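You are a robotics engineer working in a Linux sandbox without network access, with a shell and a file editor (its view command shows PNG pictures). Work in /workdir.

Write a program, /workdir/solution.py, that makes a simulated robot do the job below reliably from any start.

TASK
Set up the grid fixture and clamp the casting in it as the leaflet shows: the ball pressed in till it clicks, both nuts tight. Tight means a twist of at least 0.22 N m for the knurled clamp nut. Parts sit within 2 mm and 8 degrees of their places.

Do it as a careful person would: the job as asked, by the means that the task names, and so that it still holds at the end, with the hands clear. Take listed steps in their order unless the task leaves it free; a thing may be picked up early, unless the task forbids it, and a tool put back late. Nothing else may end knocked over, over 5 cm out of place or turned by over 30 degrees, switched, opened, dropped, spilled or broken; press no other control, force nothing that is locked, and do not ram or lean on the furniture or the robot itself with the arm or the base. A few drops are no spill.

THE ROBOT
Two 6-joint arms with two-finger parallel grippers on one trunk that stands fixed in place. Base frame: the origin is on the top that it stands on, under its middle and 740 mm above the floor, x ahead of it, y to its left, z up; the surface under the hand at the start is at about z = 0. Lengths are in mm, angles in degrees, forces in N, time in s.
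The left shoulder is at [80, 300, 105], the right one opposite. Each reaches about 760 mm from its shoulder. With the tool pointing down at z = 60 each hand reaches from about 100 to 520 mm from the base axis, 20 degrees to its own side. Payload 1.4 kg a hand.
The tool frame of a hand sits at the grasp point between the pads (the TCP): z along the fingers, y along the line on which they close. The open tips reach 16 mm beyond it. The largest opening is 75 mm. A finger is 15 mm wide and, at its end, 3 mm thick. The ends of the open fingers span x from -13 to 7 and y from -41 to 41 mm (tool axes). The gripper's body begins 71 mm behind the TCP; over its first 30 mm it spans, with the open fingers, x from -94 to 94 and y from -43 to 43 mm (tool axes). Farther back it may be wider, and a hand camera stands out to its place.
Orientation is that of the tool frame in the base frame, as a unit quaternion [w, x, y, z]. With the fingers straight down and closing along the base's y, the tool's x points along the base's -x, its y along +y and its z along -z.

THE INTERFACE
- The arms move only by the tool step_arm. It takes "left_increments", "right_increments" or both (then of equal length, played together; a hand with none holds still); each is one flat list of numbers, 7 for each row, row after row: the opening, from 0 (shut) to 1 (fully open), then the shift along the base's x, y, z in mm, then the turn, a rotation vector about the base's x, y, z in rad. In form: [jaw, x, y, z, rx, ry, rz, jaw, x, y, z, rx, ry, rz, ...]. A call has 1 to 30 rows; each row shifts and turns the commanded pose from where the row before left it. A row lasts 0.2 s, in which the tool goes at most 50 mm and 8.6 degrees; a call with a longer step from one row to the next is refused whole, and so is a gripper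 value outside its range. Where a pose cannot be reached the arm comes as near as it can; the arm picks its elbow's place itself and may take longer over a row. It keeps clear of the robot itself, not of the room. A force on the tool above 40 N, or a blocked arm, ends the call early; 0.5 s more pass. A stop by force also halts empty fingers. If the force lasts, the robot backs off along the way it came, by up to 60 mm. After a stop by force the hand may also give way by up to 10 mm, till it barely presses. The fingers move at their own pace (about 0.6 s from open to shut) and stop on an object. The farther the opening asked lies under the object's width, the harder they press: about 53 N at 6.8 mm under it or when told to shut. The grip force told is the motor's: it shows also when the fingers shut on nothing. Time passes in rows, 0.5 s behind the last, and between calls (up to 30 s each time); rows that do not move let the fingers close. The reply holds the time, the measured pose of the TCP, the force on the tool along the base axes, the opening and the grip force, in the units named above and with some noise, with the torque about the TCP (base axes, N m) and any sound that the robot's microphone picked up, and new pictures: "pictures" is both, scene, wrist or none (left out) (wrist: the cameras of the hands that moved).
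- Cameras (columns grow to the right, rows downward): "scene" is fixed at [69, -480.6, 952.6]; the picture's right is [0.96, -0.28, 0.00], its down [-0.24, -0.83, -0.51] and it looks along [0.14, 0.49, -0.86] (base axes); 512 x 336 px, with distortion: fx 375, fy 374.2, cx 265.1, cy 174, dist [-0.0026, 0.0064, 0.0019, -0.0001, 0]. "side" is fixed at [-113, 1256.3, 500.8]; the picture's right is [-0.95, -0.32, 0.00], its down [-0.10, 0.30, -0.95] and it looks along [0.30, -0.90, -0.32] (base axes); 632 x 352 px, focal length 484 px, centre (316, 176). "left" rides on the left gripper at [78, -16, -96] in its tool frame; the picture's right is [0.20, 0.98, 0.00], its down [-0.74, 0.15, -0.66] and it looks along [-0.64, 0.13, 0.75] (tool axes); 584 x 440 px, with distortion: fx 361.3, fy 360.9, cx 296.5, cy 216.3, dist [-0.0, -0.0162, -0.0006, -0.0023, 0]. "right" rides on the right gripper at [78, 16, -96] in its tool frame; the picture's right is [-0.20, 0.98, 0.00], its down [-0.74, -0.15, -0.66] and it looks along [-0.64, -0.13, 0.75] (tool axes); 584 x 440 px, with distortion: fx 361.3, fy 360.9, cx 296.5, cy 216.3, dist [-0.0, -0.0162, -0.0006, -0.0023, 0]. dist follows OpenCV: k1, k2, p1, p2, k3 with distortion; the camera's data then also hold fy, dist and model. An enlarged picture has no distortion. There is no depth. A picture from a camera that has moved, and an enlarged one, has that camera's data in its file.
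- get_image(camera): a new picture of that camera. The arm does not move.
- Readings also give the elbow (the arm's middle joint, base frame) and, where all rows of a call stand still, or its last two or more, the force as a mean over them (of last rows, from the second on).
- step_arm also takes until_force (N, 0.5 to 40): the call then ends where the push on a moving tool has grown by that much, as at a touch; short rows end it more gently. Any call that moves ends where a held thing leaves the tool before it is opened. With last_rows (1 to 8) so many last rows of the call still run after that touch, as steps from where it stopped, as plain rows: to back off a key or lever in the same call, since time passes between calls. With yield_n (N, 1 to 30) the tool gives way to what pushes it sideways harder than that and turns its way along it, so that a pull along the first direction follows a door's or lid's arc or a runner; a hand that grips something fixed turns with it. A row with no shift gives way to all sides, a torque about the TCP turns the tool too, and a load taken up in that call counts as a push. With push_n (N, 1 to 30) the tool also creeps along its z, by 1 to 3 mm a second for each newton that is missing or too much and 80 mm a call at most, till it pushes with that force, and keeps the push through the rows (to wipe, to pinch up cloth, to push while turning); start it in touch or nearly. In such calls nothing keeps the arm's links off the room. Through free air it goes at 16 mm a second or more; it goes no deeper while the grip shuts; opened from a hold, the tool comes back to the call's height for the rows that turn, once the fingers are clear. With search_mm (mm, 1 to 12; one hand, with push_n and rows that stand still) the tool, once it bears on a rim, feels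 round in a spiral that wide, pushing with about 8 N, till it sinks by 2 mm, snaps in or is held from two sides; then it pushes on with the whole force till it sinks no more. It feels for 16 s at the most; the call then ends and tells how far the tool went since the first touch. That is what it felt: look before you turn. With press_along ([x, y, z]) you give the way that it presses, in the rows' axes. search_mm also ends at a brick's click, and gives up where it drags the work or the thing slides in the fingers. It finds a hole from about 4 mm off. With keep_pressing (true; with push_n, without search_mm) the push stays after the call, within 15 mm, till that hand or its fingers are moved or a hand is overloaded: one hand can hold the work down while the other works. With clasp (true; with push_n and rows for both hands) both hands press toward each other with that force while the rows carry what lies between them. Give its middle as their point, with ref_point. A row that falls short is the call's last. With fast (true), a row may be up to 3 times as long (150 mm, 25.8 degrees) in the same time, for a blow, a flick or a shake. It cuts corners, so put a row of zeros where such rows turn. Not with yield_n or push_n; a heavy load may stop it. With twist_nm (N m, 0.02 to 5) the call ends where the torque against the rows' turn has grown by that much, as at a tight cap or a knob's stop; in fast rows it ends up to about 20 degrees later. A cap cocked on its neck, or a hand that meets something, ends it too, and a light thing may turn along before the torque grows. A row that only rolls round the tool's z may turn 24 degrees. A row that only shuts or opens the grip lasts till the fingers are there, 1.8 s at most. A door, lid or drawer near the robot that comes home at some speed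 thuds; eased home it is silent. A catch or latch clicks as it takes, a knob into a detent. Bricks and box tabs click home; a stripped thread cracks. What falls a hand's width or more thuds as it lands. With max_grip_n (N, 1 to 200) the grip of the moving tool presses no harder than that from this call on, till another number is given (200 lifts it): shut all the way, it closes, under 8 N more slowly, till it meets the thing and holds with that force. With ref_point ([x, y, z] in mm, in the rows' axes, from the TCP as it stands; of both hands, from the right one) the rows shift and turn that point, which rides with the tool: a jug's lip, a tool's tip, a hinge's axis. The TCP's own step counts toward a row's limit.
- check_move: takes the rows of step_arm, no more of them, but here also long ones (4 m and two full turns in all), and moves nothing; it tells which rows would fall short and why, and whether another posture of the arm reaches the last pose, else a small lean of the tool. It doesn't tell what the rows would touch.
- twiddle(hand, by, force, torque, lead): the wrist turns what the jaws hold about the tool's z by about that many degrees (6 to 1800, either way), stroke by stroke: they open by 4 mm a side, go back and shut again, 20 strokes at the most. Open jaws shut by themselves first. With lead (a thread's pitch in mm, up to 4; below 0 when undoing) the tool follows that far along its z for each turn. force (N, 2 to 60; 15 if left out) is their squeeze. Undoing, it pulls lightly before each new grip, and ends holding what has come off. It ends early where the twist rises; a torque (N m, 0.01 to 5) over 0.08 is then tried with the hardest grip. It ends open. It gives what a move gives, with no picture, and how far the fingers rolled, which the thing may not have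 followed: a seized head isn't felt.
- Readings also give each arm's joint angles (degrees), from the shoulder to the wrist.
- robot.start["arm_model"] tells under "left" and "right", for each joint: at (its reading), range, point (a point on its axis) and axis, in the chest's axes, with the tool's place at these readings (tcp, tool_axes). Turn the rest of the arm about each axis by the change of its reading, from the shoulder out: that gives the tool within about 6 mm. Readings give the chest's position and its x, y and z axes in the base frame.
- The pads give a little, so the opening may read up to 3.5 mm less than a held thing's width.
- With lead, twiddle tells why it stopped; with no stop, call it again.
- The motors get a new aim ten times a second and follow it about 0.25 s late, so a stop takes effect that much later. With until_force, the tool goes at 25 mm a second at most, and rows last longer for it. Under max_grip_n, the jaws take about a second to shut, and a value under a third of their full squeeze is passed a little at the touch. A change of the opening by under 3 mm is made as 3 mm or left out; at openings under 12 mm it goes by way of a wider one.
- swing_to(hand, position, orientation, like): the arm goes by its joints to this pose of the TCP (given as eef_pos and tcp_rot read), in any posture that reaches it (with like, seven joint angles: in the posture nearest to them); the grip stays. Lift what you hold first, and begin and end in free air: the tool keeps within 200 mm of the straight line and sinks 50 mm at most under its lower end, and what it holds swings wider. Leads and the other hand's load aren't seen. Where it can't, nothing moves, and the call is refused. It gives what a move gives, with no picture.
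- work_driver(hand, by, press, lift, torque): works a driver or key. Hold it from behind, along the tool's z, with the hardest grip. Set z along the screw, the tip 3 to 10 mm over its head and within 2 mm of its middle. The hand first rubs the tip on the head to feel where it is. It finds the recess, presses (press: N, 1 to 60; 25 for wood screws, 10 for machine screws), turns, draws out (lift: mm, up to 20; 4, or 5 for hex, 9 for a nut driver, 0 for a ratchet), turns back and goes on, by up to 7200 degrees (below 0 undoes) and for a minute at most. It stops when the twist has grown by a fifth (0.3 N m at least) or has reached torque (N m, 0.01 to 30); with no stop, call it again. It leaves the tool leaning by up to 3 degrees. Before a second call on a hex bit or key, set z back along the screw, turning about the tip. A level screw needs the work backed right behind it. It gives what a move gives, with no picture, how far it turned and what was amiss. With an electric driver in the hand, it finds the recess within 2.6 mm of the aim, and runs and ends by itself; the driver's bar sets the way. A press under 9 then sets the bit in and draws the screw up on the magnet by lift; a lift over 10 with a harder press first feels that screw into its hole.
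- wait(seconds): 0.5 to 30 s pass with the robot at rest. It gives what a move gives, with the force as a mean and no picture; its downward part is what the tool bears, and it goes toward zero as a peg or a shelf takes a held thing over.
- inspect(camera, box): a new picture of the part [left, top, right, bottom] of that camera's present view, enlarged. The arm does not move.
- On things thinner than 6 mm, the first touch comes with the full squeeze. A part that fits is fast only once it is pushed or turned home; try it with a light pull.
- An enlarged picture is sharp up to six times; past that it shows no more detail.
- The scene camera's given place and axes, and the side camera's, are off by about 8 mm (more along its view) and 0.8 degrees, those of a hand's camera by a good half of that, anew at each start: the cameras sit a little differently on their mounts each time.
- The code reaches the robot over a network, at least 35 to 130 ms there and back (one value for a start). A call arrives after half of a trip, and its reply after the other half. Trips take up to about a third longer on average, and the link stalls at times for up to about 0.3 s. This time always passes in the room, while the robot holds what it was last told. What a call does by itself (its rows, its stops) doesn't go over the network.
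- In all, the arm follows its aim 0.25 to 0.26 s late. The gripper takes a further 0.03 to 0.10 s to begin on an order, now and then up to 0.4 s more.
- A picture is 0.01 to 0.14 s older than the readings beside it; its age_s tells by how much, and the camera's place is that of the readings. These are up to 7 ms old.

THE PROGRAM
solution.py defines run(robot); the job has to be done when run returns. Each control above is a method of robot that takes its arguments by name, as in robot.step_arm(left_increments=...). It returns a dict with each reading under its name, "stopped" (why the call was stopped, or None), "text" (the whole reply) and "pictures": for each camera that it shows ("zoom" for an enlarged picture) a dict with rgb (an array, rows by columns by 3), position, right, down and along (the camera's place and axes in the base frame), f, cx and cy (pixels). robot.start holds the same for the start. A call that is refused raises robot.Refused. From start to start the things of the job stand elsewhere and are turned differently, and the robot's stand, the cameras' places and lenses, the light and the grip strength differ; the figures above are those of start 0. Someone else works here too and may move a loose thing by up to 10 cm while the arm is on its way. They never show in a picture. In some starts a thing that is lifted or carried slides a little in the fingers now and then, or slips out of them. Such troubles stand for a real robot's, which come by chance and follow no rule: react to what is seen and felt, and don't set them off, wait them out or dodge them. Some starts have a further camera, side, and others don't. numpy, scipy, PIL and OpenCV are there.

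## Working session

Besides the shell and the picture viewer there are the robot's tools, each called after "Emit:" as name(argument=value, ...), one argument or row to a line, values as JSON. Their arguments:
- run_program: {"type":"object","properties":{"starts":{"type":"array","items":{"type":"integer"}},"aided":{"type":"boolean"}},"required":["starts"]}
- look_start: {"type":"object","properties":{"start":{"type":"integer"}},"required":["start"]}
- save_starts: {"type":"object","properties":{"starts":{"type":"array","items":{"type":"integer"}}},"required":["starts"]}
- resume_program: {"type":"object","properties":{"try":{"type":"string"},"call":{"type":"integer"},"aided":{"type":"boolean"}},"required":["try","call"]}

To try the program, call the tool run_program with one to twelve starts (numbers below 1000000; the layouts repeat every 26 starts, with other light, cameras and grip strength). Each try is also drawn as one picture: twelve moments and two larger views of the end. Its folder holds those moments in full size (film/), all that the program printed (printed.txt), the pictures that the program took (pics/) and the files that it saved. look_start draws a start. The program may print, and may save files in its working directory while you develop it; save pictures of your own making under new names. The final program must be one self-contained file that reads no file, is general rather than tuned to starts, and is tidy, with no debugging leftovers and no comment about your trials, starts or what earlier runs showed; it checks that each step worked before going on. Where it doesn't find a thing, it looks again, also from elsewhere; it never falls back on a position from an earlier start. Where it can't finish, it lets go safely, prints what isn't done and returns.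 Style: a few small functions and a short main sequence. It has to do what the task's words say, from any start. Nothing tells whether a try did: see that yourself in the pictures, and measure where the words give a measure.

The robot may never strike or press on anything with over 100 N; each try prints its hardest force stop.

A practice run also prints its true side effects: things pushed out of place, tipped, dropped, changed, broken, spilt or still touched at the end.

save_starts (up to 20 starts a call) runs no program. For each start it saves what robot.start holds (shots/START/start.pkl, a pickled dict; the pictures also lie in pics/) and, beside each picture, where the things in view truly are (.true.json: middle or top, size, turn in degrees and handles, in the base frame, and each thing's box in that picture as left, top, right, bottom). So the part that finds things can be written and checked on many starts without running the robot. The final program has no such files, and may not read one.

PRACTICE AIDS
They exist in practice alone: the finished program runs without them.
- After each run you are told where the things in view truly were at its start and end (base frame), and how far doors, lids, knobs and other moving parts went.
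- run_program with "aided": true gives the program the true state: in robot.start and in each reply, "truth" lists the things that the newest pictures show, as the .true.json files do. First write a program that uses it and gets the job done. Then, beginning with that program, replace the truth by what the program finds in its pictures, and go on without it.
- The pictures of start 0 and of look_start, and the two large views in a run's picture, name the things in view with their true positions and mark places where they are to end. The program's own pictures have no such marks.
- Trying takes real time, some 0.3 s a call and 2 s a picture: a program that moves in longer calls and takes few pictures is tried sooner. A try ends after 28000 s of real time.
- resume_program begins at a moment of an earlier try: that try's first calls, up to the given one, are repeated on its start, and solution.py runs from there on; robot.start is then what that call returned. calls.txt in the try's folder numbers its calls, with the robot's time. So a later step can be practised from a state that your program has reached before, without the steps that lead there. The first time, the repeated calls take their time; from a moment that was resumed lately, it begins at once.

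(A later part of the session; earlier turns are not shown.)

```bash
cd /workdir/dev; cat src/30_picture* src/40_kin*
```

```text
# ---------------------------------------------------------------- pictures

HUES = {"red": (358, 22, 0.36), "yellow": (52, 15, 0.38), "brass": (54, 16, 0.36),
        "blue": (216, 22, 0.36), "green": (136, 24, 0.3), "wood": (35, 15, 0.24)}
BENCH = np.array([0.87, 1.0, 0.89])


def greyness(rgb):
    """From -1 for the bench's green to 1 for steel, paper and black."""
    return np.clip((0.045 - np.log(rgb + 4) @ np.float32([-0.5, 1, -0.5])) / 0.035, -1, 1)


def likeness(rgb, paint):
    """How well colours fit a paint: from 0 to 1 for a hue, else by their brightness."""
    if paint not in HUES:
        brightness = 1.5 * np.log(rgb.sum(-1) + 20)
        return brightness if paint == "bright" else 0.2 * greyness(rgb) - brightness
    hsv = cv2.cvtColor(np.ascontiguousarray(rgb, np.float32), cv2.COLOR_RGB2HSV)
    hue, width, saturation = HUES[paint]
    off = np.abs((hsv[..., 0] - hue + 180) % 360 - 180)
    chroma = hsv[..., 1] * hsv[..., 2] / (hsv[..., 2] + 4)
    return np.clip((width - off) / 8 + 0.5, 0, 1) * np.clip((chroma - saturation) / 0.16 + 0.5, 0, 1)


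def balance(rgb):
    """The gains that give the green bench its known colour."""
    colours = rgb.reshape(-1, 3) + 1.0
    colours = colours[colours[:, 1] > 60] / colours[colours[:, 1] > 60, 1:2]
    return BENCH / np.median(colours[(colours[:, 0] < 0.97) & (colours.sum(1) < 2.86)], 0)


class Picture:
    """An undistorted, colour-balanced picture with the camera's pose and the solids in its way."""

    def __init__(self, data, gains):
        self.pose, self.screens, self.focal = np.eye(4), [], data["f"]
        self.lens = np.array([[data["f"], 0, data["cx"] - 0.5],
                              [0, data.get("fy", data["f"]), data["cy"] - 0.5], [0, 0, 1]])
        rgb = data["rgb"].astype(np.float32)
        self.size = np.array(rgb.shape[1::-1])
        if data.get("dist") is not None:
            maps = cv2.initUndistortRectifyMap(self.lens, np.array(data["dist"], float), None,
                                               self.lens, tuple(self.size), cv2.CV_32FC1)
            rgb = cv2.remap(rgb, *maps, cv2.INTER_LINEAR, borderMode=cv2.BORDER_REPLICATE)
        self.rgb = cv2.GaussianBlur(rgb * np.float32(gains), (0, 0), 0.6)

    @property
    def eye(self):
        return self.pose[:3, 3]

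    def project(self, points):
        local = (points - self.eye) @ self.pose[:3, :3] @ self.lens.T
        return local[..., :2] / np.maximum(local[..., 2:], 1.0)

    def on_level(self, pixels, z):
        """Where the rays through these pixels meet the height z."""
        pixels = np.asarray(pixels, float)
        rays = np.concatenate([pixels, np.ones(pixels.shape[:-1] + (1,))], -1)
        rays = rays @ inv(self.lens).T @ self.pose[:3, :3].T
        return self.eye + rays * (z - self.eye[2]) / np.minimum(rays[..., 2:], -1e-3)

    def holds(self, pixels, border=2):
        return ((pixels > border) & (pixels < self.size - 1 - border)).all(-1)

    def shows(self, points, screens, border=3):
        """Whether these points are in plain view, near enough and not seen too flatly."""
        rays = self.eye - points
        seen = self.holds(self.project(points), border) & (norm(rays, axis=-1) < np.minimum(540, 1.8 * rays[..., 2]))
        for solid in self.screens + screens:
            seen[seen] = ~solid.hides(points[seen], self.eye, 5)
        return seen

    def sample(self, pixels):
        return cv2.remap(self.rgb, np.float32(pixels), None, cv2.INTER_LINEAR,
                         borderMode=cv2.BORDER_REPLICATE)

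    def scale(self, point):
        """Pixels to a millimetre at this point."""
        return self.focal / max((point - self.eye) @ self.pose[:3, 2], 1.0)

    def grain(self, point):
        """The finest detail worth looking for at this point, in mm."""
        return max(1 / self.scale(point), 0.22)


@dataclass
class Fit:
    pose: np.ndarray
    support: float = 0.0       # the share of the model's edges that the picture bears out
    count: int = 0
    weight: np.ndarray = None  # the inverse covariance of a nudge of the pose


def find_edges(picture, shape, pose, reach):
    """How many grains the picture's edges lie outside the model's, and how a nudge moves those."""
    back = inv(pose)
    screens = [solid.moved(back) for solid in picture.screens]
    grain = picture.grain(pose[:3, 3])
    points, tangents, insides, paints = shape.edge_points(apply(back, picture.eye), screens, 3.5 * grain)
    pixel = grain * picture.scale(pose[:3, 3])
    points, tangents, insides = apply(pose, points), tangents @ pose[:3, :3].T, apply(pose, insides)
    pixels = picture.project(points)
    normals = unit(picture.project(points + 0.1 * tangents) - pixels) @ [[0, 1], [-1, 0]]
    normals *= np.sign(((pixels - picture.project(insides)) * normals).sum(1))[:, None]
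    keep = picture.holds(pixels, 4)
    if keep.sum() < 12:
        return None
    points, pixels, normals, paints = points[keep], pixels[keep], normals[keep], paints[keep]
    steps = np.arange(-np.ceil(reach) - 3, np.ceil(reach) + 4)
    colours = picture.sample(pixels[:, None] + normals[:, None] * steps[:, None] * pixel)
    slope = norm(colours[:, 3:-1] - colours[:, 1:-3], axis=2)
    score = np.sqrt(slope / (colours[:, 2:-2].sum(2) + 60))
    for paint in set(paints) - {"steel"}:
        fits = likeness(colours[paints == paint], paint)
        score[paints == paint] *= np.clip(1.5 * (fits[:, :-4] - fits[:, 4:]), 0, 1)
    before, middle, after = slope[:, :-2], slope[:, 1:-1], slope[:, 2:]
    score = score[:, 1:-1] * ((middle >= before) & (middle > after))
    best = (np.arange(len(score)), (score / (1 + (steps[3:-3] / reach) ** 2)).argmax(1))
    bend = np.minimum((before - 2 * middle + after)[best], -1e-6)
    gaps = steps[3:-3][best[1]] + np.clip(0.5 * (before - after)[best] / bend, -0.5, 0.5)
    trust = np.clip(score[best] / 0.15 - 0.7, 0, 1) * np.where(paints == "steel", 0.4, 1.0)
    along = np.stack([((picture.project(points + 0.01 * axis) - pixels) * normals).sum(1) / 0.01 / pixel
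                      for axis in np.eye(3)], 1)
    return gaps, np.c_[along, np.cross(points - pose[:3, 3], along)], trust, paints


def fit_pose(picture, shape, guess, slack, reach=3.0, axes=np.eye(4)):
    """Moves a shape onto its edges in the picture, starting within reach mm of them.

    slack tells how far the guess may be off: three shifts and three turns, in these axes.
    """
    axes = np.kron(np.eye(2), axes[:3, :3])
    pose, stiffness = guess, axes @ np.diag(np.array(slack, float) ** -2) @ axes.T
    first = np.clip(reach / picture.grain(guess[:3, 3]), 2.5, 45)
    for reach in np.r_[np.geomspace(first, 2.5, 5), 2]:
        edges = find_edges(picture, shape, pose, reach)
        if edges is None:
            return Fit(guess)
        gaps, rates, trust, paints = edges
        step, spread = np.zeros(6), 0.25 * reach
        for _ in range(4):
            share = trust / (1 + ((gaps - rates @ step) / (2 * spread)) ** 2) ** 2
            weighted = rates.T * share / spread ** 2 * min(1, 60 / len(gaps))
            step = np.linalg.solve(weighted @ rates + stiffness,
                                   weighted @ gaps - stiffness @ difference(pose, guess))
        pose = nudged(pose, step)
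    met = trust * (np.abs(gaps - rates @ step) < 1.1)
    support = met.sum() / np.where(paints == "steel", 0.4, 1.0).sum()
    return Fit(pose, support, int((met > 0.3).sum()), weighted @ rates)


# ---------------------------------------------------------------- kinematics

LIMITS = DEG * np.array([[-145, -88, 30, -88, -80, -118], [145, 118, 175, 88, 80, 118]])
# An arm's errors: its base (5), joint zeros, joint play, joint sag and camera mount (6 each).
ERROR_SIZES = np.r_[[3] * 3, [1.2 * DEG] * 2, DEG * np.array([2, 1.5, 1.5, 3, 2, 3]),
                    [0.12 * DEG] * 6, [0.4 * DEG] * 6, [4] * 3, [0.5 * DEG] * 3]


def shoulder(side):
    return np.array([60, 300 * side, 105.0])


def links(side, q):
    """The frames of the elbow, the wrist and the tool."""
    elbow = shift(shoulder(side)) @ turn(2, q[..., 0]) @ shift(20, 0, 0)
    elbow = elbow @ turn(1, q[..., 1]) @ shift(0, 0, 264)
    wrist = elbow @ turn(1, q[..., 2]) @ shift(-60, 0, 245) @ turn(1, q[..., 3]) @ shift(0, 0, 74)
    return elbow, wrist, wrist @ turn(0, q[..., 4]) @ turn(2, q[..., 5]) @ shift(44, 0, 166.3)


def joints_for(side, tool, stretch=0.99):
    """The joint angles that give a tool pose; NaN beyond the arm's length."""
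    x, y, z = np.moveaxis((tool @ [-44, 0, -166.3, 1])[..., :3] - shoulder(side), -1, 0)
    yaw = np.arctan2(y, x)
    local = turn(2, -yaw) @ tool
    pitch = np.arctan2(local[..., 0, 2], local[..., 2, 2]) % (2 * np.pi)
    out, up = np.hypot(x, y) - 20 - 74 * np.sin(pitch), z - 74 * np.cos(pitch)
    forearm = np.hypot(60, 245)
    cosine = (out ** 2 + up ** 2 - 264 ** 2 - forearm ** 2) / (2 * 264 * forearm)
    bend = np.arccos(np.where(np.abs(cosine) < stretch, cosine, np.nan))
    lift = np.arctan2(out, up) - np.arctan2(forearm * np.sin(bend), 264 + forearm * cosine)
    bend = bend + np.arctan2(60, 245)
    return np.stack([yaw, lift, bend, pitch - lift - bend, np.arcsin(np.clip(-local[..., 1, 2], -1, 1)),
                     np.arctan2(local[..., 1, 0], local[..., 1, 1])], -1)


def joint_room(q):
    """How far the joints are from their limits and from bringing the wrist over the shoulder."""
    out = 20 + np.sin(np.cumsum(q[..., 1:4], -1) - [0, 0.24, 0]) @ [264, 252, 74]
    room = np.minimum(q - LIMITS[0], LIMITS[1] - q).min(-1)
    return np.nan_to_num(np.minimum(room, (out - 70) / 300), nan=-1.0)


def nominal_mount(side):
    mount = shift(78.2, -16.3 * side, -96.4)
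    mount[:3, :3] = Rotation.from_matrix([[0.2032 * side, -0.7386, -0.6428],
                                          [0.9791, 0.1534 * side, 0.1333 * side],
                                          [0, -0.6565, 0.7544]]).as_matrix()
    return mount


def true_base(side, errors):
    tilt = turn(0, errors[..., 3]) @ turn(1, errors[..., 4])
    return shift(shoulder(side) + errors[..., :3]) @ tilt @ shift(-shoulder(side))


def joint_errors(errors, q, lead=0.0):
    """True less read joint angles; lead tells which way each motor was last driven."""
    slopes = np.sin(np.cumsum(q[..., 1:4], -1) - [0, 0.24, 0])
    none = np.zeros(q.shape[:-1])
    load = np.stack([none, 0.7 * (slopes[..., 0] + slopes[..., 1]), slopes[..., 1], slopes[..., 2],
                     np.sin(q[..., 4]), none], -1)
    return errors[..., 5:11] + errors[..., 11:17] * lead + errors[..., 17:23] * load


def true_tool(side, errors, q, lead=0.0):
    return true_base(side, errors) @ links(side, q + joint_errors(errors, q, lead))[2]


def true_mount(side, errors):
    tilt = turn(0, errors[..., 26]) @ turn(1, errors[..., 27]) @ turn(2, errors[..., 28])
    return nominal_mount(side) @ shift(errors[..., 23:26]) @ tilt


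def small_twists(poses):
    """Shift and rotation vector of poses that lie near the identity."""
    spin = (poses - np.swapaxes(poses, -1, -2))[..., [2, 0, 1], [1, 2, 0]] / 2
    return np.concatenate([poses[..., :3, 3], spin], -1)


def in_camera(picture, fit, noise):
    """A fit as the camera's pose in the thing's frame, with a matrix that whitens its error."""
    back = picture.pose[:3, :3].T
    lever = np.cross(np.eye(3), picture.eye - fit.pose[:3, 3]).T
    rates = np.block([[back, back @ lever], [0 * back, back]])
    spread = rates @ inv(fit.weight + np.diag([1e-3] * 3 + [1] * 3)) @ rates.T
    return inv(fit.pose) @ picture.pose, np.linalg.cholesky(inv(spread + np.diag(noise) ** 2)).T


class Calibration:
    """Both arms' errors and the plate's place, fitted to views of the plate."""

    NOISE = np.array([0.35] * 3 + [0.08 * DEG] * 3)

    def __init__(self):
        self.values, self.plate_known = np.zeros(2 * len(ERROR_SIZES) + 3), False
        self.sizes = np.r_[ERROR_SIZES, ERROR_SIZES, 100, 100, 1]
        self.priors, self.views = self.values.copy(), {1: [], -1: []}

    def errors(self, side, values=None):
        values = self.values if values is None else values
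        return values[..., :len(ERROR_SIZES)] if side > 0 else values[..., len(ERROR_SIZES):-3]

    def plate(self, values=None):
        values = self.values if values is None else values
        return shift(values[..., -3:] * [1, 1, 0] + TOP * Z) @ turn(2, values[..., -1])

    def place(self, picture):
        """Gives a picture its camera's pose, as now reckoned."""
        errors = self.errors(picture.side)
        picture.tool = true_tool(picture.side, errors, *picture.joints)
        picture.pose = picture.tool @ true_mount(picture.side, errors)
        picture.screens = [solid.moved(picture.tool) for solid in fingers(picture.width)]
        return picture

    def add_view(self, picture, fit):
        if not self.plate_known:
            self.values[-3:] = self.priors[-3:] = *fit.pose[:2, 3], heading(fit.pose[:, 0])
            self.plate_known = True
        self.views[picture.side].append((*picture.joints, *in_camera(picture, fit, self.NOISE)))
        self.solve()

    def pin_plate(self):
        """Keeps the plate where it is now reckoned, so that places found so far stay valid."""
        self.priors[-3:], self.sizes[-3:] = self.values[-3:], (0.01, 0.01, 1e-4)

    def misfits(self, values):
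        """Whitened errors, six to an observation, for each row of values."""
        rows, values = [], values[:, None]
        for side in (1, -1):
            if self.views[side]:
                errors = self.errors(side, values)
                q, lead, seen, whiten = map(np.array, zip(*self.views[side]))
                off = inv(self.plate(values) @ seen) @ true_tool(side, errors, q, lead) @ true_mount(side, errors)
                rows.append((whiten @ small_twists(off)[..., None])[..., 0])
        return np.concatenate(rows, 1)

    def solve(self, rounds=2):
        steps = np.diag(self.sizes * 1e-3)
        for done in range(rounds):
            misfits = self.misfits(self.values + np.vstack([0 * steps[0], steps]))
            sizes = norm(misfits[0], axis=1, keepdims=True)
            misfits = (misfits / np.hypot(1, sizes / max(5, 2 * np.median(sizes)))).reshape(len(misfits), -1)
            rates = (misfits[1:] - misfits[0]) / 1e-3
            pull = rates @ misfits[0] + (self.values - self.priors) / self.sizes
            self.values = self.values - self.sizes * np.linalg.solve(rates @ rates.T + np.eye(len(rates)), pull)
```

```bash
cd /workdir/dev; cat src/50_plate* src/55_spot*
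```

```text
# ---------------------------------------------------------------- finding the plate

def dark_holes(picture):
    """The middles of dark ellipses in the picture, and the colour of the ring round each."""
    value = picture.rgb.max(2)
    around = cv2.morphologyEx(value, cv2.MORPH_CLOSE, np.ones((41, 41), np.uint8))
    middles, rings = [], []
    for outline in cv2.findContours(np.uint8(value < 0.62 * around), cv2.RETR_LIST, cv2.CHAIN_APPROX_NONE)[0]:
        if len(outline) < 10 or not picture.holds(outline, 1).all():
            continue
        middle, (short, long), _ = cv2.fitEllipse(outline)
        if short > max(2, 0.3 * long) and abs(cv2.contourArea(outline) / (np.pi / 4 * short * long) - 1) < 0.08:
            colours = picture.sample(middle + 2.1 * (outline - np.array(middle)))
            fits = [paint for paint in RINGS if likeness(colours, paint).mean() > 0.4]
            middles.append(middle)
            rings.append(fits[0] if fits else "")
    return np.array(middles).reshape(-1, 2), np.array(rings, str)


def grow_grid(flat, rings, cells, seed):
    """Spreads a guess of the holes' grid cells out from a seed; gives the matches."""
    paints = np.array([next((p for p in RINGS if tuple(hole) in RINGS[p]), "") for hole in HOLES])
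    for radius, limit in ((1.6, 0.3), (2.5, 0.3), (4, 0.25), (9, 0.2), (9, 0.1)):
        gaps = norm(cells[:, None] - HOLES, axis=2)
        nearest = gaps.argmin(1)
        good = (gaps.min(1) < limit) & (norm(cells - seed, axis=1) < radius) & (paints[nearest] == rings)
        if good.sum() < 4 + radius // 2:
            return np.zeros(len(flat), bool), None
        if radius < 3:
            basis = np.c_[flat, np.ones(len(flat))]
            cells = basis @ np.linalg.lstsq(basis[good], HOLES[nearest[good]], rcond=None)[0]
        elif (mapping := cv2.findHomography(flat[good], np.float64(HOLES[nearest[good]]))[0]) is not None:
            cells = cv2.perspectiveTransform(flat[None], mapping)[0]
    return good, HOLES[nearest]


def spot_plate(picture):
    """The plate's pose from its holes and coloured rings alone, or None."""
    pixels, rings = dark_holes(picture)
    flat = picture.on_level(pixels, TOP)[:, :2]
    places = flat @ [1, 1j]
    best, match = 0, None
    for i in np.flatnonzero(rings != ""):
        steps = [step for step in places - places[i] if 0.7 < abs(step) / PITCH < 1.25]
        for step, seed, quarter in itertools.product(steps[:2], RINGS[rings[i]], (1, 1j, -1, -1j)):
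            cells = (places - places[i]) / step * quarter + complex(*seed)
            good, holes = grow_grid(flat, rings, np.c_[cells.real, cells.imag], seed)
            if good.sum() > max(best, 13) and (rings[good] != "").sum() >= 4:
                best, match = good.sum(), (PITCH * np.c_[holes[good], np.zeros(good.sum())], pixels[good])
    if match is None:
        return None
    _, rotation, position = cv2.solvePnP(*match, picture.lens, None, flags=cv2.SOLVEPNP_IPPE)
    pose = picture.pose @ motion(np.r_[position.ravel(), rotation.ravel()])
    return pose if pose[2, 2] > 0.95 else None


# ---------------------------------------------------------------- finding loose things

STEP = 3.0
CHART = np.stack(np.meshgrid(np.arange(-546, 547, STEP), np.arange(-345, 330, STEP), [-TOP]), -1)[:, :, 0]
STILL = 1e-3  # the slack of what is known not to move


def match_outline(evidence, solid, angles, least):
    """Poses on the chart, best first, where the evidence fills a solid's outline but not the band round it."""
    half, scores = int(solid.radius / STEP) + 6, []
    for angle in angles:
        corners = apply(turn(2, angle), solid.rings[0])[:, :2] / STEP + half
        inside = cv2.fillConvexPoly(np.zeros((2 * half + 1,) * 2, np.float32), np.int32(16 * corners), 1, shift=4)
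        band = cv2.dilate(inside, np.ones((9, 9))) - inside
        scores.append(cv2.filter2D(np.float32(evidence), -1, inside / inside.sum() - band / band.sum(),
                                   borderType=cv2.BORDER_CONSTANT))
    best, angles = np.max(scores, 0), angles[np.argmax(scores, 0)]
    peaks = (best > least) & (best == cv2.dilate(best, np.ones((half, half))))
    return (shift(CHART[peaks]) @ turn(2, angles[peaks]))[np.argsort(-best[peaks])]


def empty_rings(picture, plate):
    """The outlines in the picture of the coloured rings whose hole is seen to be open."""
    outlines = []
    for place in plate @ np.array([place for kind in PEGS for place in kind.places]):
        pixels = picture.project(apply(place, np.array([circle(radius, 0) for radius in (1, 3, 5, 8, 13)])))
        values = picture.sample(pixels).max(2)
        if np.percentile(values[:3], 20) < 0.7 * np.median(values[3]):
            outlines.append(np.int32(pixels[4].round()))
    return outlines


def blobs(picture, paint, blanks):
    """The middles of the patches of this paint, outside the blanks, that are about as large as a small part."""
    middles = []
    mask = cv2.fillPoly(np.uint8(likeness(picture.rgb, paint) > 0.5), blanks, 0)
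    for outline in cv2.findContours(mask, cv2.RETR_EXTERNAL, cv2.CHAIN_APPROX_SIMPLE)[0]:
        moments = cv2.moments(cv2.convexHull(outline))
        middle = np.array([moments["m10"], moments["m01"]]) / max(moments["m00"], 1)
        if 60 < moments["m00"] / picture.scale(picture.on_level(middle, 20)) ** 2 < 1600:
            middles.append(middle)
    return np.reshape(middles, (-1, 2))


def postures(kind, picture, pixel, level):
    """The poses in which a round part could rest at this level, or in a hole, with its body at this pixel."""
    poses = []
    for rest in kind.rests + [np.eye(4)] * int(level == TOP):
        for angle in DEG * np.arange(0, 360, 360 if on_end(rest) else 30):
            pose = shift(0, 0, level) @ turn(2, angle) @ rest
            body = apply(pose, kind.grip)
            poses.append(shift(picture.on_level(pixel, body[2]) - body) @ pose)
    return poses


def on_end(pose):
    return abs(pose[2, 2]) > 0.5


def best_fit(picture, kind, guesses, reach):
    """The part that best bears out one of these guesses, or its reverse; from afar, upright ones are favoured."""
    if not kind.round:
        points = kind.hull[0].points
        guesses = guesses + [guess @ shift((points.min(0) + points.max(0)) * [1, 1, 0]) @ turn(2, np.pi)
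                             for guess in guesses]
    parts = []
    for guess in guesses:
        tilt, spin = (STILL, STILL if kind.round else 0.3) if on_end(guess) else (0.03, 0.3)
        fit = fit_pose(picture, kind.shape, guess, [6, 6, 0.7, tilt, tilt, spin], reach)
        odd = kind is not BALL and guess[2, 2] < 0.5 and picture.grain(guess[:3, 3]) > 0.3
        parts.append(Part(kind, fit.pose, fit.support * fit.count / (fit.count + 2) - 0.1 * odd))
    return max(parts, key=lambda part: part.support)
```

```bash
cd /workdir/dev; cat src/60_arm* src/70_cell*
```

```text
# ---------------------------------------------------------------- moving an arm

DITHER = DEG * np.array([0.5, 1, -1, 1, 0.8, 0.5])  # about the joints' dead bands
STIFFNESS = np.array([80, 80, 80, 16, 12, 10])  # of the joints, in N m to a radian
OPEN, HOVER = 75.0, 42.0


def raised(tool, heights):
    return shift(np.multiply.outer(heights, Z)) @ tool


class Arm:
    """One arm: its last readings, its motors' aim and the part that it holds."""

    def __init__(self, robot, side, calibration):
        self.robot, self.side, self.calibration = robot, side, calibration
        self.name = "left" if side > 0 else "right"
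        self.reading, self.opening, self.clicked = robot.start, OPEN, False
        self.part, self.held = None, None  # held is the part's pose in the tool frame
        self.aim, self.rest = self.joints, DEG * np.array([65 * side, -15, 88, 76, 0, 0])
        self.gains = balance(robot.start["pictures"][self.name]["rgb"])

    def read(self, key):
        return np.array(self.reading[f"{self.name}_{key}"], float)

    @property
    def errors(self):
        return self.calibration.errors(self.side)

    @property
    def joints(self):
        pose = shift(self.read("eef_pos"))
        pose[:3, :3] = Rotation.from_quat(np.roll(self.read("tcp_rot"), -1)).as_matrix()
        return joints_for(self.side, pose, 1.0)

    @property
    def lead(self):
        return np.clip((self.aim - self.joints) / (0.3 * DEG), -1, 1)

    @property
    def tool(self):
        return true_tool(self.side, self.errors, self.joints, self.lead)

    @property
    def load(self):
        return [solid.moved(self.held) for solid in self.part.kind.hull] if self.part else []

    def grips(self, width=None):
        """Whether the fingers are shut on something so wide, or else on the part that they took."""
        width = width or self.part.kind.span(inv(self.held))
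        return abs(self.read("grip_width") - width + 0.5) < 3.5 and self.read("grip_force") > 10

    def joints_at(self, tools):
        q = joints_for(self.side, inv(true_base(self.side, self.errors)) @ tools)
        return q - joint_errors(self.errors, q)

    def parked(self):
        """The room that the arm takes at rest, with a margin."""
        elbow, _, tool = links(self.side, self.rest)
        return [box(65, 65, -264, 55).moved(elbow), box(125, 75, -215, 35, (0, 0)).moved(tool),
                box(85, 65, -55, 300, (-30, 0)).moved(elbow @ turn(1, self.rest[2]))]

    def gaps(self, q, obstacles, opening=None, load=None):
        """How far the arm, its hand and its load stay from the obstacles at each row of joint angles."""
        tools, elbows = true_tool(self.side, self.errors, q), links(self.side, q)[0]
        solids = hand(self.side, opening or self.opening) + (self.load if load is None else load)
        return np.min([gaps_between(solids, tools, obstacles),
                       gaps_between(solids, inv(elbows) @ tools, [UPPER_ARM]),
                       gaps_between([WRIST], tools @ shift(-44, 0, 0) @ turn(2, -q[:, 5]), obstacles),
                       gaps_between([FOREARM], elbows @ turn(1, q[:, 2]), obstacles)], 0)

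    def call(self, control, **arguments):
        try:
            self.reading = {**self.reading, **getattr(self.robot, control)(**arguments)}
        except self.robot.Refused as refusal:
            raise Trouble(f"the {self.name} arm refused: {refusal}") from None
        self.clicked |= any(sound in self.reading["text"] for sound in ("snap", "click"))

    def rows(self, stations, step=35.0):
        """Rows of joint angles from the present aim through the stations."""
        rows = [self.aim]
        for q in stations:
            poses = links(self.side, np.linspace(rows[-1], q, 9))[2]
            rates = 8 * np.array([difference(*pair) for pair in zip(poses[1:], poses)])
            count = max(norm(rates[:, :3], axis=1).max() / step, norm(rates[:, 3:], axis=1).max() / (7.5 * DEG))
            rows.extend(np.linspace(rows[-1], q, int(count) + 2)[1:])
        return np.array(rows[1:])

    def increments(self, rows):
        poses = links(self.side, np.vstack([self.aim, rows]))[2]
        steps = [[self.opening / OPEN, *difference(*pair)] for pair in zip(poses[1:], poses)]
        return {f"{self.name}_increments": np.ravel(steps).tolist()}

    def admits(self, stations):
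        """Whether the robot finds that it can pass through these joint angles without meeting itself."""
        rows = np.linspace([self.aim, *stations[:-1]], stations, 30 // len(stations) + 1, axis=1)[:, 1:]
        self.call("check_move", **self.increments(np.vstack(rows)))
        return "fall short" not in self.reading["text"]

    def play(self, rows, exact=True):
        """Steps through rows of joint angles; if exact, it is a trouble to fall short of them."""
        if not np.isfinite(rows).all():
            raise Trouble(f"the {self.name} arm can't reach that far")
        for first in range(0, len(rows), 30):
            self.call("step_arm", pictures="none", **self.increments(rows[first:first + 30]))
            stop, short = self.reading["stopped"], "out of reach" in self.reading["text"]
            self.aim = self.joints if stop or short else rows[first:first + 30][-1]
            if stop or (short and exact):
                raise Trouble(f"the {self.name} arm: {stop or 'a pose was out of reach'}")

    def set_jaws(self, opening):
        self.opening = opening
        self.play(np.array([self.aim] * 4), exact=False)

    def travel(self, goal, obstacles):
        """Goes to these joint angles, with the arm raised or bent aside as the obstacles need."""
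        needed = min(25, self.gaps(np.array([self.aim, goal]), obstacles).min() - 1)
        lifts = np.outer([0, 6, 12, 20, 30], [0, -1, 0, 0, 0, 0])
        sizes = np.outer(np.linspace(8, 30, 80), [0.5, 1, 1, 1, 0.5, 0])
        gap, route = -np.inf, None
        for detour in DEG * np.vstack([lifts, CHANCE.normal(size=(80, 6)) * sizes]):
            ends = np.clip([self.aim + detour, goal + detour], *(LIMITS + [[4 * DEG], [-4 * DEG]]))
            stations = [*ends, goal] if detour.any() else [goal]
            rows = self.rows(stations, 15)
            if joint_room(rows).min() >= min(0, joint_room(self.aim)):
                least = self.gaps(rows, obstacles).min()
                if least > gap and self.admits(stations):
                    gap, route = least, stations
            if gap >= needed:
                break
        if gap < min(needed, 8):
            raise Trouble(f"the {self.name} hand has no free way")
        self.play(self.rows(route + [goal]))

    def glide(self, tools, shake=1.0, tail=8, push=0.0, at=11 * Z):
        """Follows the poses with a tremor that overcomes the joints' friction and dies away at the end.

        push adds so many newtons straight down at a point of the tool, by way of the joints' springs.
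        """
        goals = self.joints_at(np.array(tools))
        heights = (links(self.side, goals[-1] + 1e-3 * np.eye(7, 6))[2] @ np.r_[at, 1])[:, 2]
        goals = goals - np.multiply.outer(push, (heights[:6] - heights[6]) / STIFFNESS)
        shakes = np.r_[[shake] * len(goals), np.linspace(shake, 0.35, tail), 0]
        shakes *= (-1) ** np.arange(len(shakes))
        rows = np.vstack([goals, [goals[-1]] * (tail + 1)]) + shakes[:, None] * DITHER
        self.play(np.vstack([self.rows([goals[0]], 10)[:-1], rows]) if np.isfinite(rows).all() else rows)

    def settle(self, tool, tolerance=np.inf):
        """Comes to rest at a near pose in free air, and takes the rest as the new aim."""
        for _ in range(3):
            self.glide([tool], 1.4, 19)
            self.aim = self.joints
            if norm(self.tool[:3, 3] - tool[:3, 3]) < tolerance:
                break

    def slide(self, tool, start, end, **style):
        """Glides straight up or down between two heights over a pose."""
        self.glide(raised(tool, np.linspace(start, end, int(abs(end - start) / 5) + 2)[1:]), **style)

    def rise(self):
        """Lifts the hand clear, as far as the arm reaches straight up."""
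        tools = raised(self.tool, np.linspace(0, HOVER, 8))
        room = joint_room(self.joints_at(tools))
        self.glide(tools[:max(1, np.cumprod(room >= min(room[0], DEG)).sum())], tail=3)

    def let_go(self, opening):
        self.part = None
        self.set_jaws(min(opening, OPEN))
        self.rise()

    def look(self):
        self.call("get_image", camera=self.name)
        return self.picture(self.reading["pictures"][self.name])

    def close_up(self, part):
        """An enlarged picture of a part."""
        whole = self.picture(self.robot.start["pictures"][self.name])
        span = 3 * max(solid.radius for solid in part.kind.hull) + 25
        half = whole.size / 2 * np.clip(span * whole.scale(part.body) / whole.size[1], 1 / 6, 1)
        middle = np.clip(whole.project(part.body), half, whole.size - half)
        self.call("inspect", camera=self.name, box=np.r_[middle - half, middle + half].round().astype(int).tolist())
        return self.picture(self.reading["pictures"]["zoom"])

    def picture(self, data):
        picture = Picture(data, self.gains)
        picture.side, picture.joints, picture.width = self.side, (self.joints, self.lead), self.read("grip_width")
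        return self.calibration.place(picture)


# ---------------------------------------------------------------- looking round the bench

def grid(*ranges):
    """Every combination of the values, as one flat array for each range."""
    return [values.ravel() for values in np.meshgrid(*ranges, indexing="ij")]


class Cell:
    """Both arms and all that is known of the bench."""

    def __init__(self, robot):
        self.calibration = Calibration()
        self.arms = [Arm(robot, side, self.calibration) for side in (1, -1)]
        self.floors, self.parts, self.busy_at = [TABLE], [], None
        # Until they are seen, the things on the bench and behind it are given ample room.
        self.furniture = [box(400, 2000, 0, 300, (785, 0)).moved(turn(2, angle) @ shift(120 * abs(angle), 0, 0))
                          for angle in (-0.8, 0, 0.8)] + [CLUTTER]

    @property
    def plate(self):
        return self.calibration.plate()

    def hulls(self, but=None):
        return [solid for part in self.parts if part is not but for solid in part.hull]

    def obstacles(self, arm, but=None):
        return self.floors + STANDS + self.furniture + self.hulls(but) + self.other(arm).parked()

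    def other(self, arm):
        return self.arms[arm.side > 0]

    def level(self, points):
        """The height of the bench, the plate or the block under these points."""
        flat = points[..., None, :] * [1, 1, 0]
        return np.max([(floor.distance(flat) < 1e-6) * floor.top for floor in self.floors], 0)

    def hover(self, arm, tool, height=HOVER):
        """Brings a hand to rest straight over a pose."""
        self.go(arm, arm.joints_at(raised(tool, height)))
        arm.settle(raised(tool, height))

    def park(self, arm):
        if np.abs(arm.aim - arm.rest).max() > 5 * DEG:
            arm.travel(arm.rest, self.obstacles(arm))

    def go(self, arm, q):
        """Parks the other arm and takes this one to the joint angles."""
        self.park(self.other(arm))
        arm.travel(q, self.obstacles(arm))

    def admits(self, arm, tool):
        """Whether the robot lets a hand come down on this pose, which is in doubt near its own body."""
        above, q = arm.joints_at(raised(tool, [HOVER, 0]))
        if arm.gaps(np.array([above, q]), STANDS + self.other(arm).parked(), OPEN).min() >= FAR:
            return True
        self.park(self.other(arm))
        sway = 2.5 * DITHER
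        return arm.admits([np.r_[q[0], arm.rest[1:]], above + sway, q + sway, q - sway, above - sway])

    def viewpoints(self, arm, point, distance):
        """Joint angles at which the hand's camera sees the point, and how slanted each view is."""
        azimuth, slant, spin = grid(DEG * np.arange(0, 360, 30), DEG * np.array([8, 20, 32, 44, 55]),
                                    DEG * np.arange(0, 360, 20))
        cameras = shift(point) @ turn(2, azimuth) @ turn(1, slant) @ shift(0, 0, distance) @ DOWN @ turn(2, spin)
        q = arm.joints_at(cameras @ turn(0, -14 * DEG) @ inv(true_mount(arm.side, arm.errors)))
        keep = (joint_room(q) > 6 * DEG) & (q[:, 2] > 45 * DEG) & (np.abs(q[:, [0, 4]]) < [1.9, 1.1]).all(1)
        for solid in STANDS:
            keep &= ~solid.hides(cameras[:, :3, 3], point + 30 * Z, 15)
        keep[keep] = arm.gaps(q[keep], self.obstacles(arm)) > 30
        return q[keep], slant[keep]

    def look_at(self, point):
        """A picture of this point by whichever hand sees it well, or None."""
        offers = [(abs(slant / DEG - 22) + 8 * norm(q - arm.aim) + 0.1 * distance + 10 * CHANCE.random(), arm, q)
                  for arm in self.arms for distance in (340, 420)
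                  for q, slant in zip(*self.viewpoints(arm, point, distance))]
        return self.photograph(*min(offers, key=lambda offer: offer[0])[1:]) if offers else None

    def photograph(self, arm, q):
        """A picture from these joint angles, or None. If it shows the plate, it adds to the calibration."""
        arm.opening = OPEN
        try:
            self.go(arm, q)
            arm.play(np.array([q] * 3))
        except Trouble:
            note("no photo")
            return None
        picture = arm.look()
        guess = spot_plate(picture)
        if guess is not None:
            fit = fit_pose(picture, PLATE, guess, [5] * 3 + [2 * DEG] * 3, 1.5)
            note("plate", arm.name, round(fit.support, 2), fit.count, tw(fit.pose, self.plate))
            if fit.support > 0.6:
                self.calibration.add_view(picture, fit)
        return self.calibration.place(picture)

    def find_plate(self):
        for x, y in itertools.product((350, 250, 450), (-100, 100, -300, 300)):
            self.look_at(np.array([x, y, 0.0]))
            if self.calibration.plate_known:
                self.furniture = [WALL.moved(self.plate), tent(700).moved(self.plate @ shift(0, 110, -TOP)), CLUTTER]
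                return
        raise Trouble("the plate is not to be seen")

    def calibrate(self, arm):
        """Views the plate from postures that differ as much as they can."""
        q = np.vstack([self.viewpoints(arm, self.plate[:3, 3], distance)[0] for distance in (240, 300, 360, 420)])
        novelty, pictures = 100 - norm(q - arm.aim, axis=1), []
        while len(q) and len(self.calibration.views[arm.side]) < 7 and len(pictures) < 12:
            chosen = q[novelty.argmax()]
            novelty = np.minimum(novelty, norm((q - chosen) * [2, 1, 1, 1, 1, 0.7], axis=1))
            pictures.append(self.photograph(arm, chosen))
        return [picture for picture in pictures if picture]

    def sweep(self, start, pictures=()):
        """Yields pictures of every stretch of the bench that those given don't show, from the start outwards."""
        spots = apply(self.plate, CHART[5:-25:10, 2::10].reshape(-1, 3))
        reach = np.hypot(spots[:, 0] - 60, np.abs(spots[:, 1]) - 300)
        spots = spots[(reach > 90) & (reach < 660) & (norm(spots, axis=1) > 90) & (spots[:, 0] > 0)]
        for picture in pictures:
            spots = spots[~picture.shows(spots, STANDS, 30)]
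        while len(spots):
            gaps = norm(spots - spots[norm(spots - start, axis=1).argmin()], axis=1)
            picture = self.look_at(spots[gaps < 200].mean(0))
            note("sweep", len(spots), spots[gaps < 200].mean(0), picture and picture.side)
            spots = spots[(gaps > 50) & ~(picture.shows(spots, STANDS, 30) if picture else gaps < 100)]
            if picture:
                yield picture

    def chart(self, picture, points, screens):
        """The picture's colours at points of the plate's frame, and whether each point is seen."""
        points = apply(self.plate, points)
        return picture.sample(picture.project(points)), picture.shows(points, screens)

    def find_furniture(self, pictures):
        """Places the leaflet and the wooden block."""
        plate = [solid.moved(self.plate) for solid in PLATE.solids]
        paper = wood = 0
        for picture in pictures:
            colours, seen = self.chart(picture, CHART, STANDS + plate)
            paper += seen * (1.5 * greyness(colours) - 0.5)
            colours, seen = self.chart(picture, CHART + BLOCK.top * Z, STANDS + plate)
            wood += seen * (2 * likeness(colours, "wood") - 1)
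        blocks = match_outline(np.clip(wood, -1, 1), BLOCK, DEG * np.arange(0, 180, 2), 0.7)
        feet = match_outline(np.clip(paper, -1, 1), box(210, 50, 0, 1, (0, 50)), DEG * np.arange(-30, 31), 0.4)
        note("furniture", [(pose[:2, 3], heading(pose[:, 0]) / DEG) for pose in [*blocks[:1], *feet[:1]]])
        self.floors = [TABLE, plate[0]] + [BLOCK.moved(self.plate @ pose) for pose in blocks[:1]]
        leaflet = [tent(215).moved(self.plate @ pose) for pose in feet[:1]]
        self.furniture = [WALL.moved(self.plate), *plate[1:], *leaflet]

    def round_parts(self, picture, screens):
        """Yields the parts that are told by their colour."""
        rings = empty_rings(picture, self.plate)
        for kind in PEGS + [NUT]:
            for pixel in blobs(picture, kind.paint, rings):
                guesses = []
                for floor in self.floors:
                    point = picture.on_level([pixel], floor.top + 12)
                    charted = (np.abs(apply(inv(self.plate), point)[0, :2]) < -CHART[0, 0, :2]).all()
                    if charted and self.level(point) == floor.top and picture.shows(point, screens, 12):
                        guesses += postures(kind, picture, pixel, floor.top)
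                if guesses:
                    yield best_fit(picture, kind, guesses, 4)

    def dark_parts(self, picture, screens):
        """Yields the parts that are grey against the bench, or dark against the plate or the block."""
        levels = self.level(apply(self.plate, CHART))
        colours, seen = self.chart(picture, CHART + np.multiply.outer(levels + 10, Z), screens)
        value = colours.max(2)
        lightest = cv2.dilate(value * ((levels > 0) & seen), np.ones((31, 31)))
        dark = np.where(levels > 0, np.clip(6 - 10 * value / (lightest + 1), -1, 1), greyness(colours))
        for kind in (CASTING, STRAP):
            for pose in self.plate @ match_outline(seen * dark, kind.hull[0], DEG * np.arange(0, 180, 10), 0.9):
                yield best_fit(picture, kind, [raised(pose, self.level(pose[:3, 3]))], 7)

    def take_stock(self, picture):
        """Brings the loose parts up to date with a picture."""
        screens = STANDS + self.furniture + self.floors[1:] + self.other(picture).parked()
        screens += [solid for part in self.parts if part.seated for solid in part.hull]
        for part in self.parts:
            if not part.seated and picture.shows(part.body[None] + 3 * Z, screens + self.hulls(part), 30):
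                part.support *= 1 if best_fit(picture, part.kind, [part.pose], 6).support > 0.3 else 0.7
        self.parts = [part for part in self.parts if part.seated or part.support > 0.4]
        for new in [*self.round_parts(picture, screens), *self.dark_parts(picture, screens)]:
            old = min(self.parts, key=lambda part: norm(part.body - new.body), default=None)
            if old is None or norm(old.body - new.body) > (17 if old.kind.round else 25):
                self.parts += [new] * int(new.support > 0.5)
            elif not old.seated and new.support > old.support and new.kind is old.kind:
                old.pose, old.support = new.pose, new.support
            elif not old.seated and new.support > old.support:
                self.parts[self.parts.index(old)] = new

    def survey(self):
        """Calibrates the arms on the plate and finds everything on the bench."""
        for arm in self.arms:
            arm.play(arm.rows([np.r_[arm.aim[0], arm.rest[1:]], arm.rest]))
        self.find_plate()
        pictures = [picture for arm in self.arms[::-1] for picture in self.calibrate(arm)]
        self.calibration.pin_plate()
        self.busy_at = self.plate[:3, 3]
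        pictures += self.sweep(2000 * Y, [self.calibration.place(picture) for picture in pictures])
        self.find_furniture([self.calibration.place(picture) for picture in pictures])
        for picture in pictures:
            self.take_stock(picture)
        note("stock", *[f"\n   {p.kind.name} {p.support:.2f} {p.body} {p.pose[2, 2]:.0f}" for p in self.parts])

    def free_places(self, kind):
        return [place for place in kind.places if not any(part.place is place for part in self.parts)]

    def unfinished(self):
        return [part for part in self.parts if part.seated and not part.done]

    def finished(self, kind):
        return sum(part.kind is kind and part.done for part in self.parts) == len(kind.places)

    def loose(self, kind):
        """The best attested loose parts of a kind, as many as are still needed."""
        parts = [part for part in self.parts if part.kind is kind and not part.seated]
        return sorted(parts, key=lambda part: -part.support)[:len(self.free_places(kind))]

    def search(self, kind):
        """Looks for missing parts of a kind, from where a hand was last busy outwards."""
        start = self.busy_at * [1, 1, 0]
        pictures = itertools.chain(filter(None, map(self.look_at, [start] * 2)), self.sweep(start))
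        while len(self.loose(kind)) < len(self.free_places(kind)) and (picture := next(pictures, None)):
            self.take_stock(picture)
```

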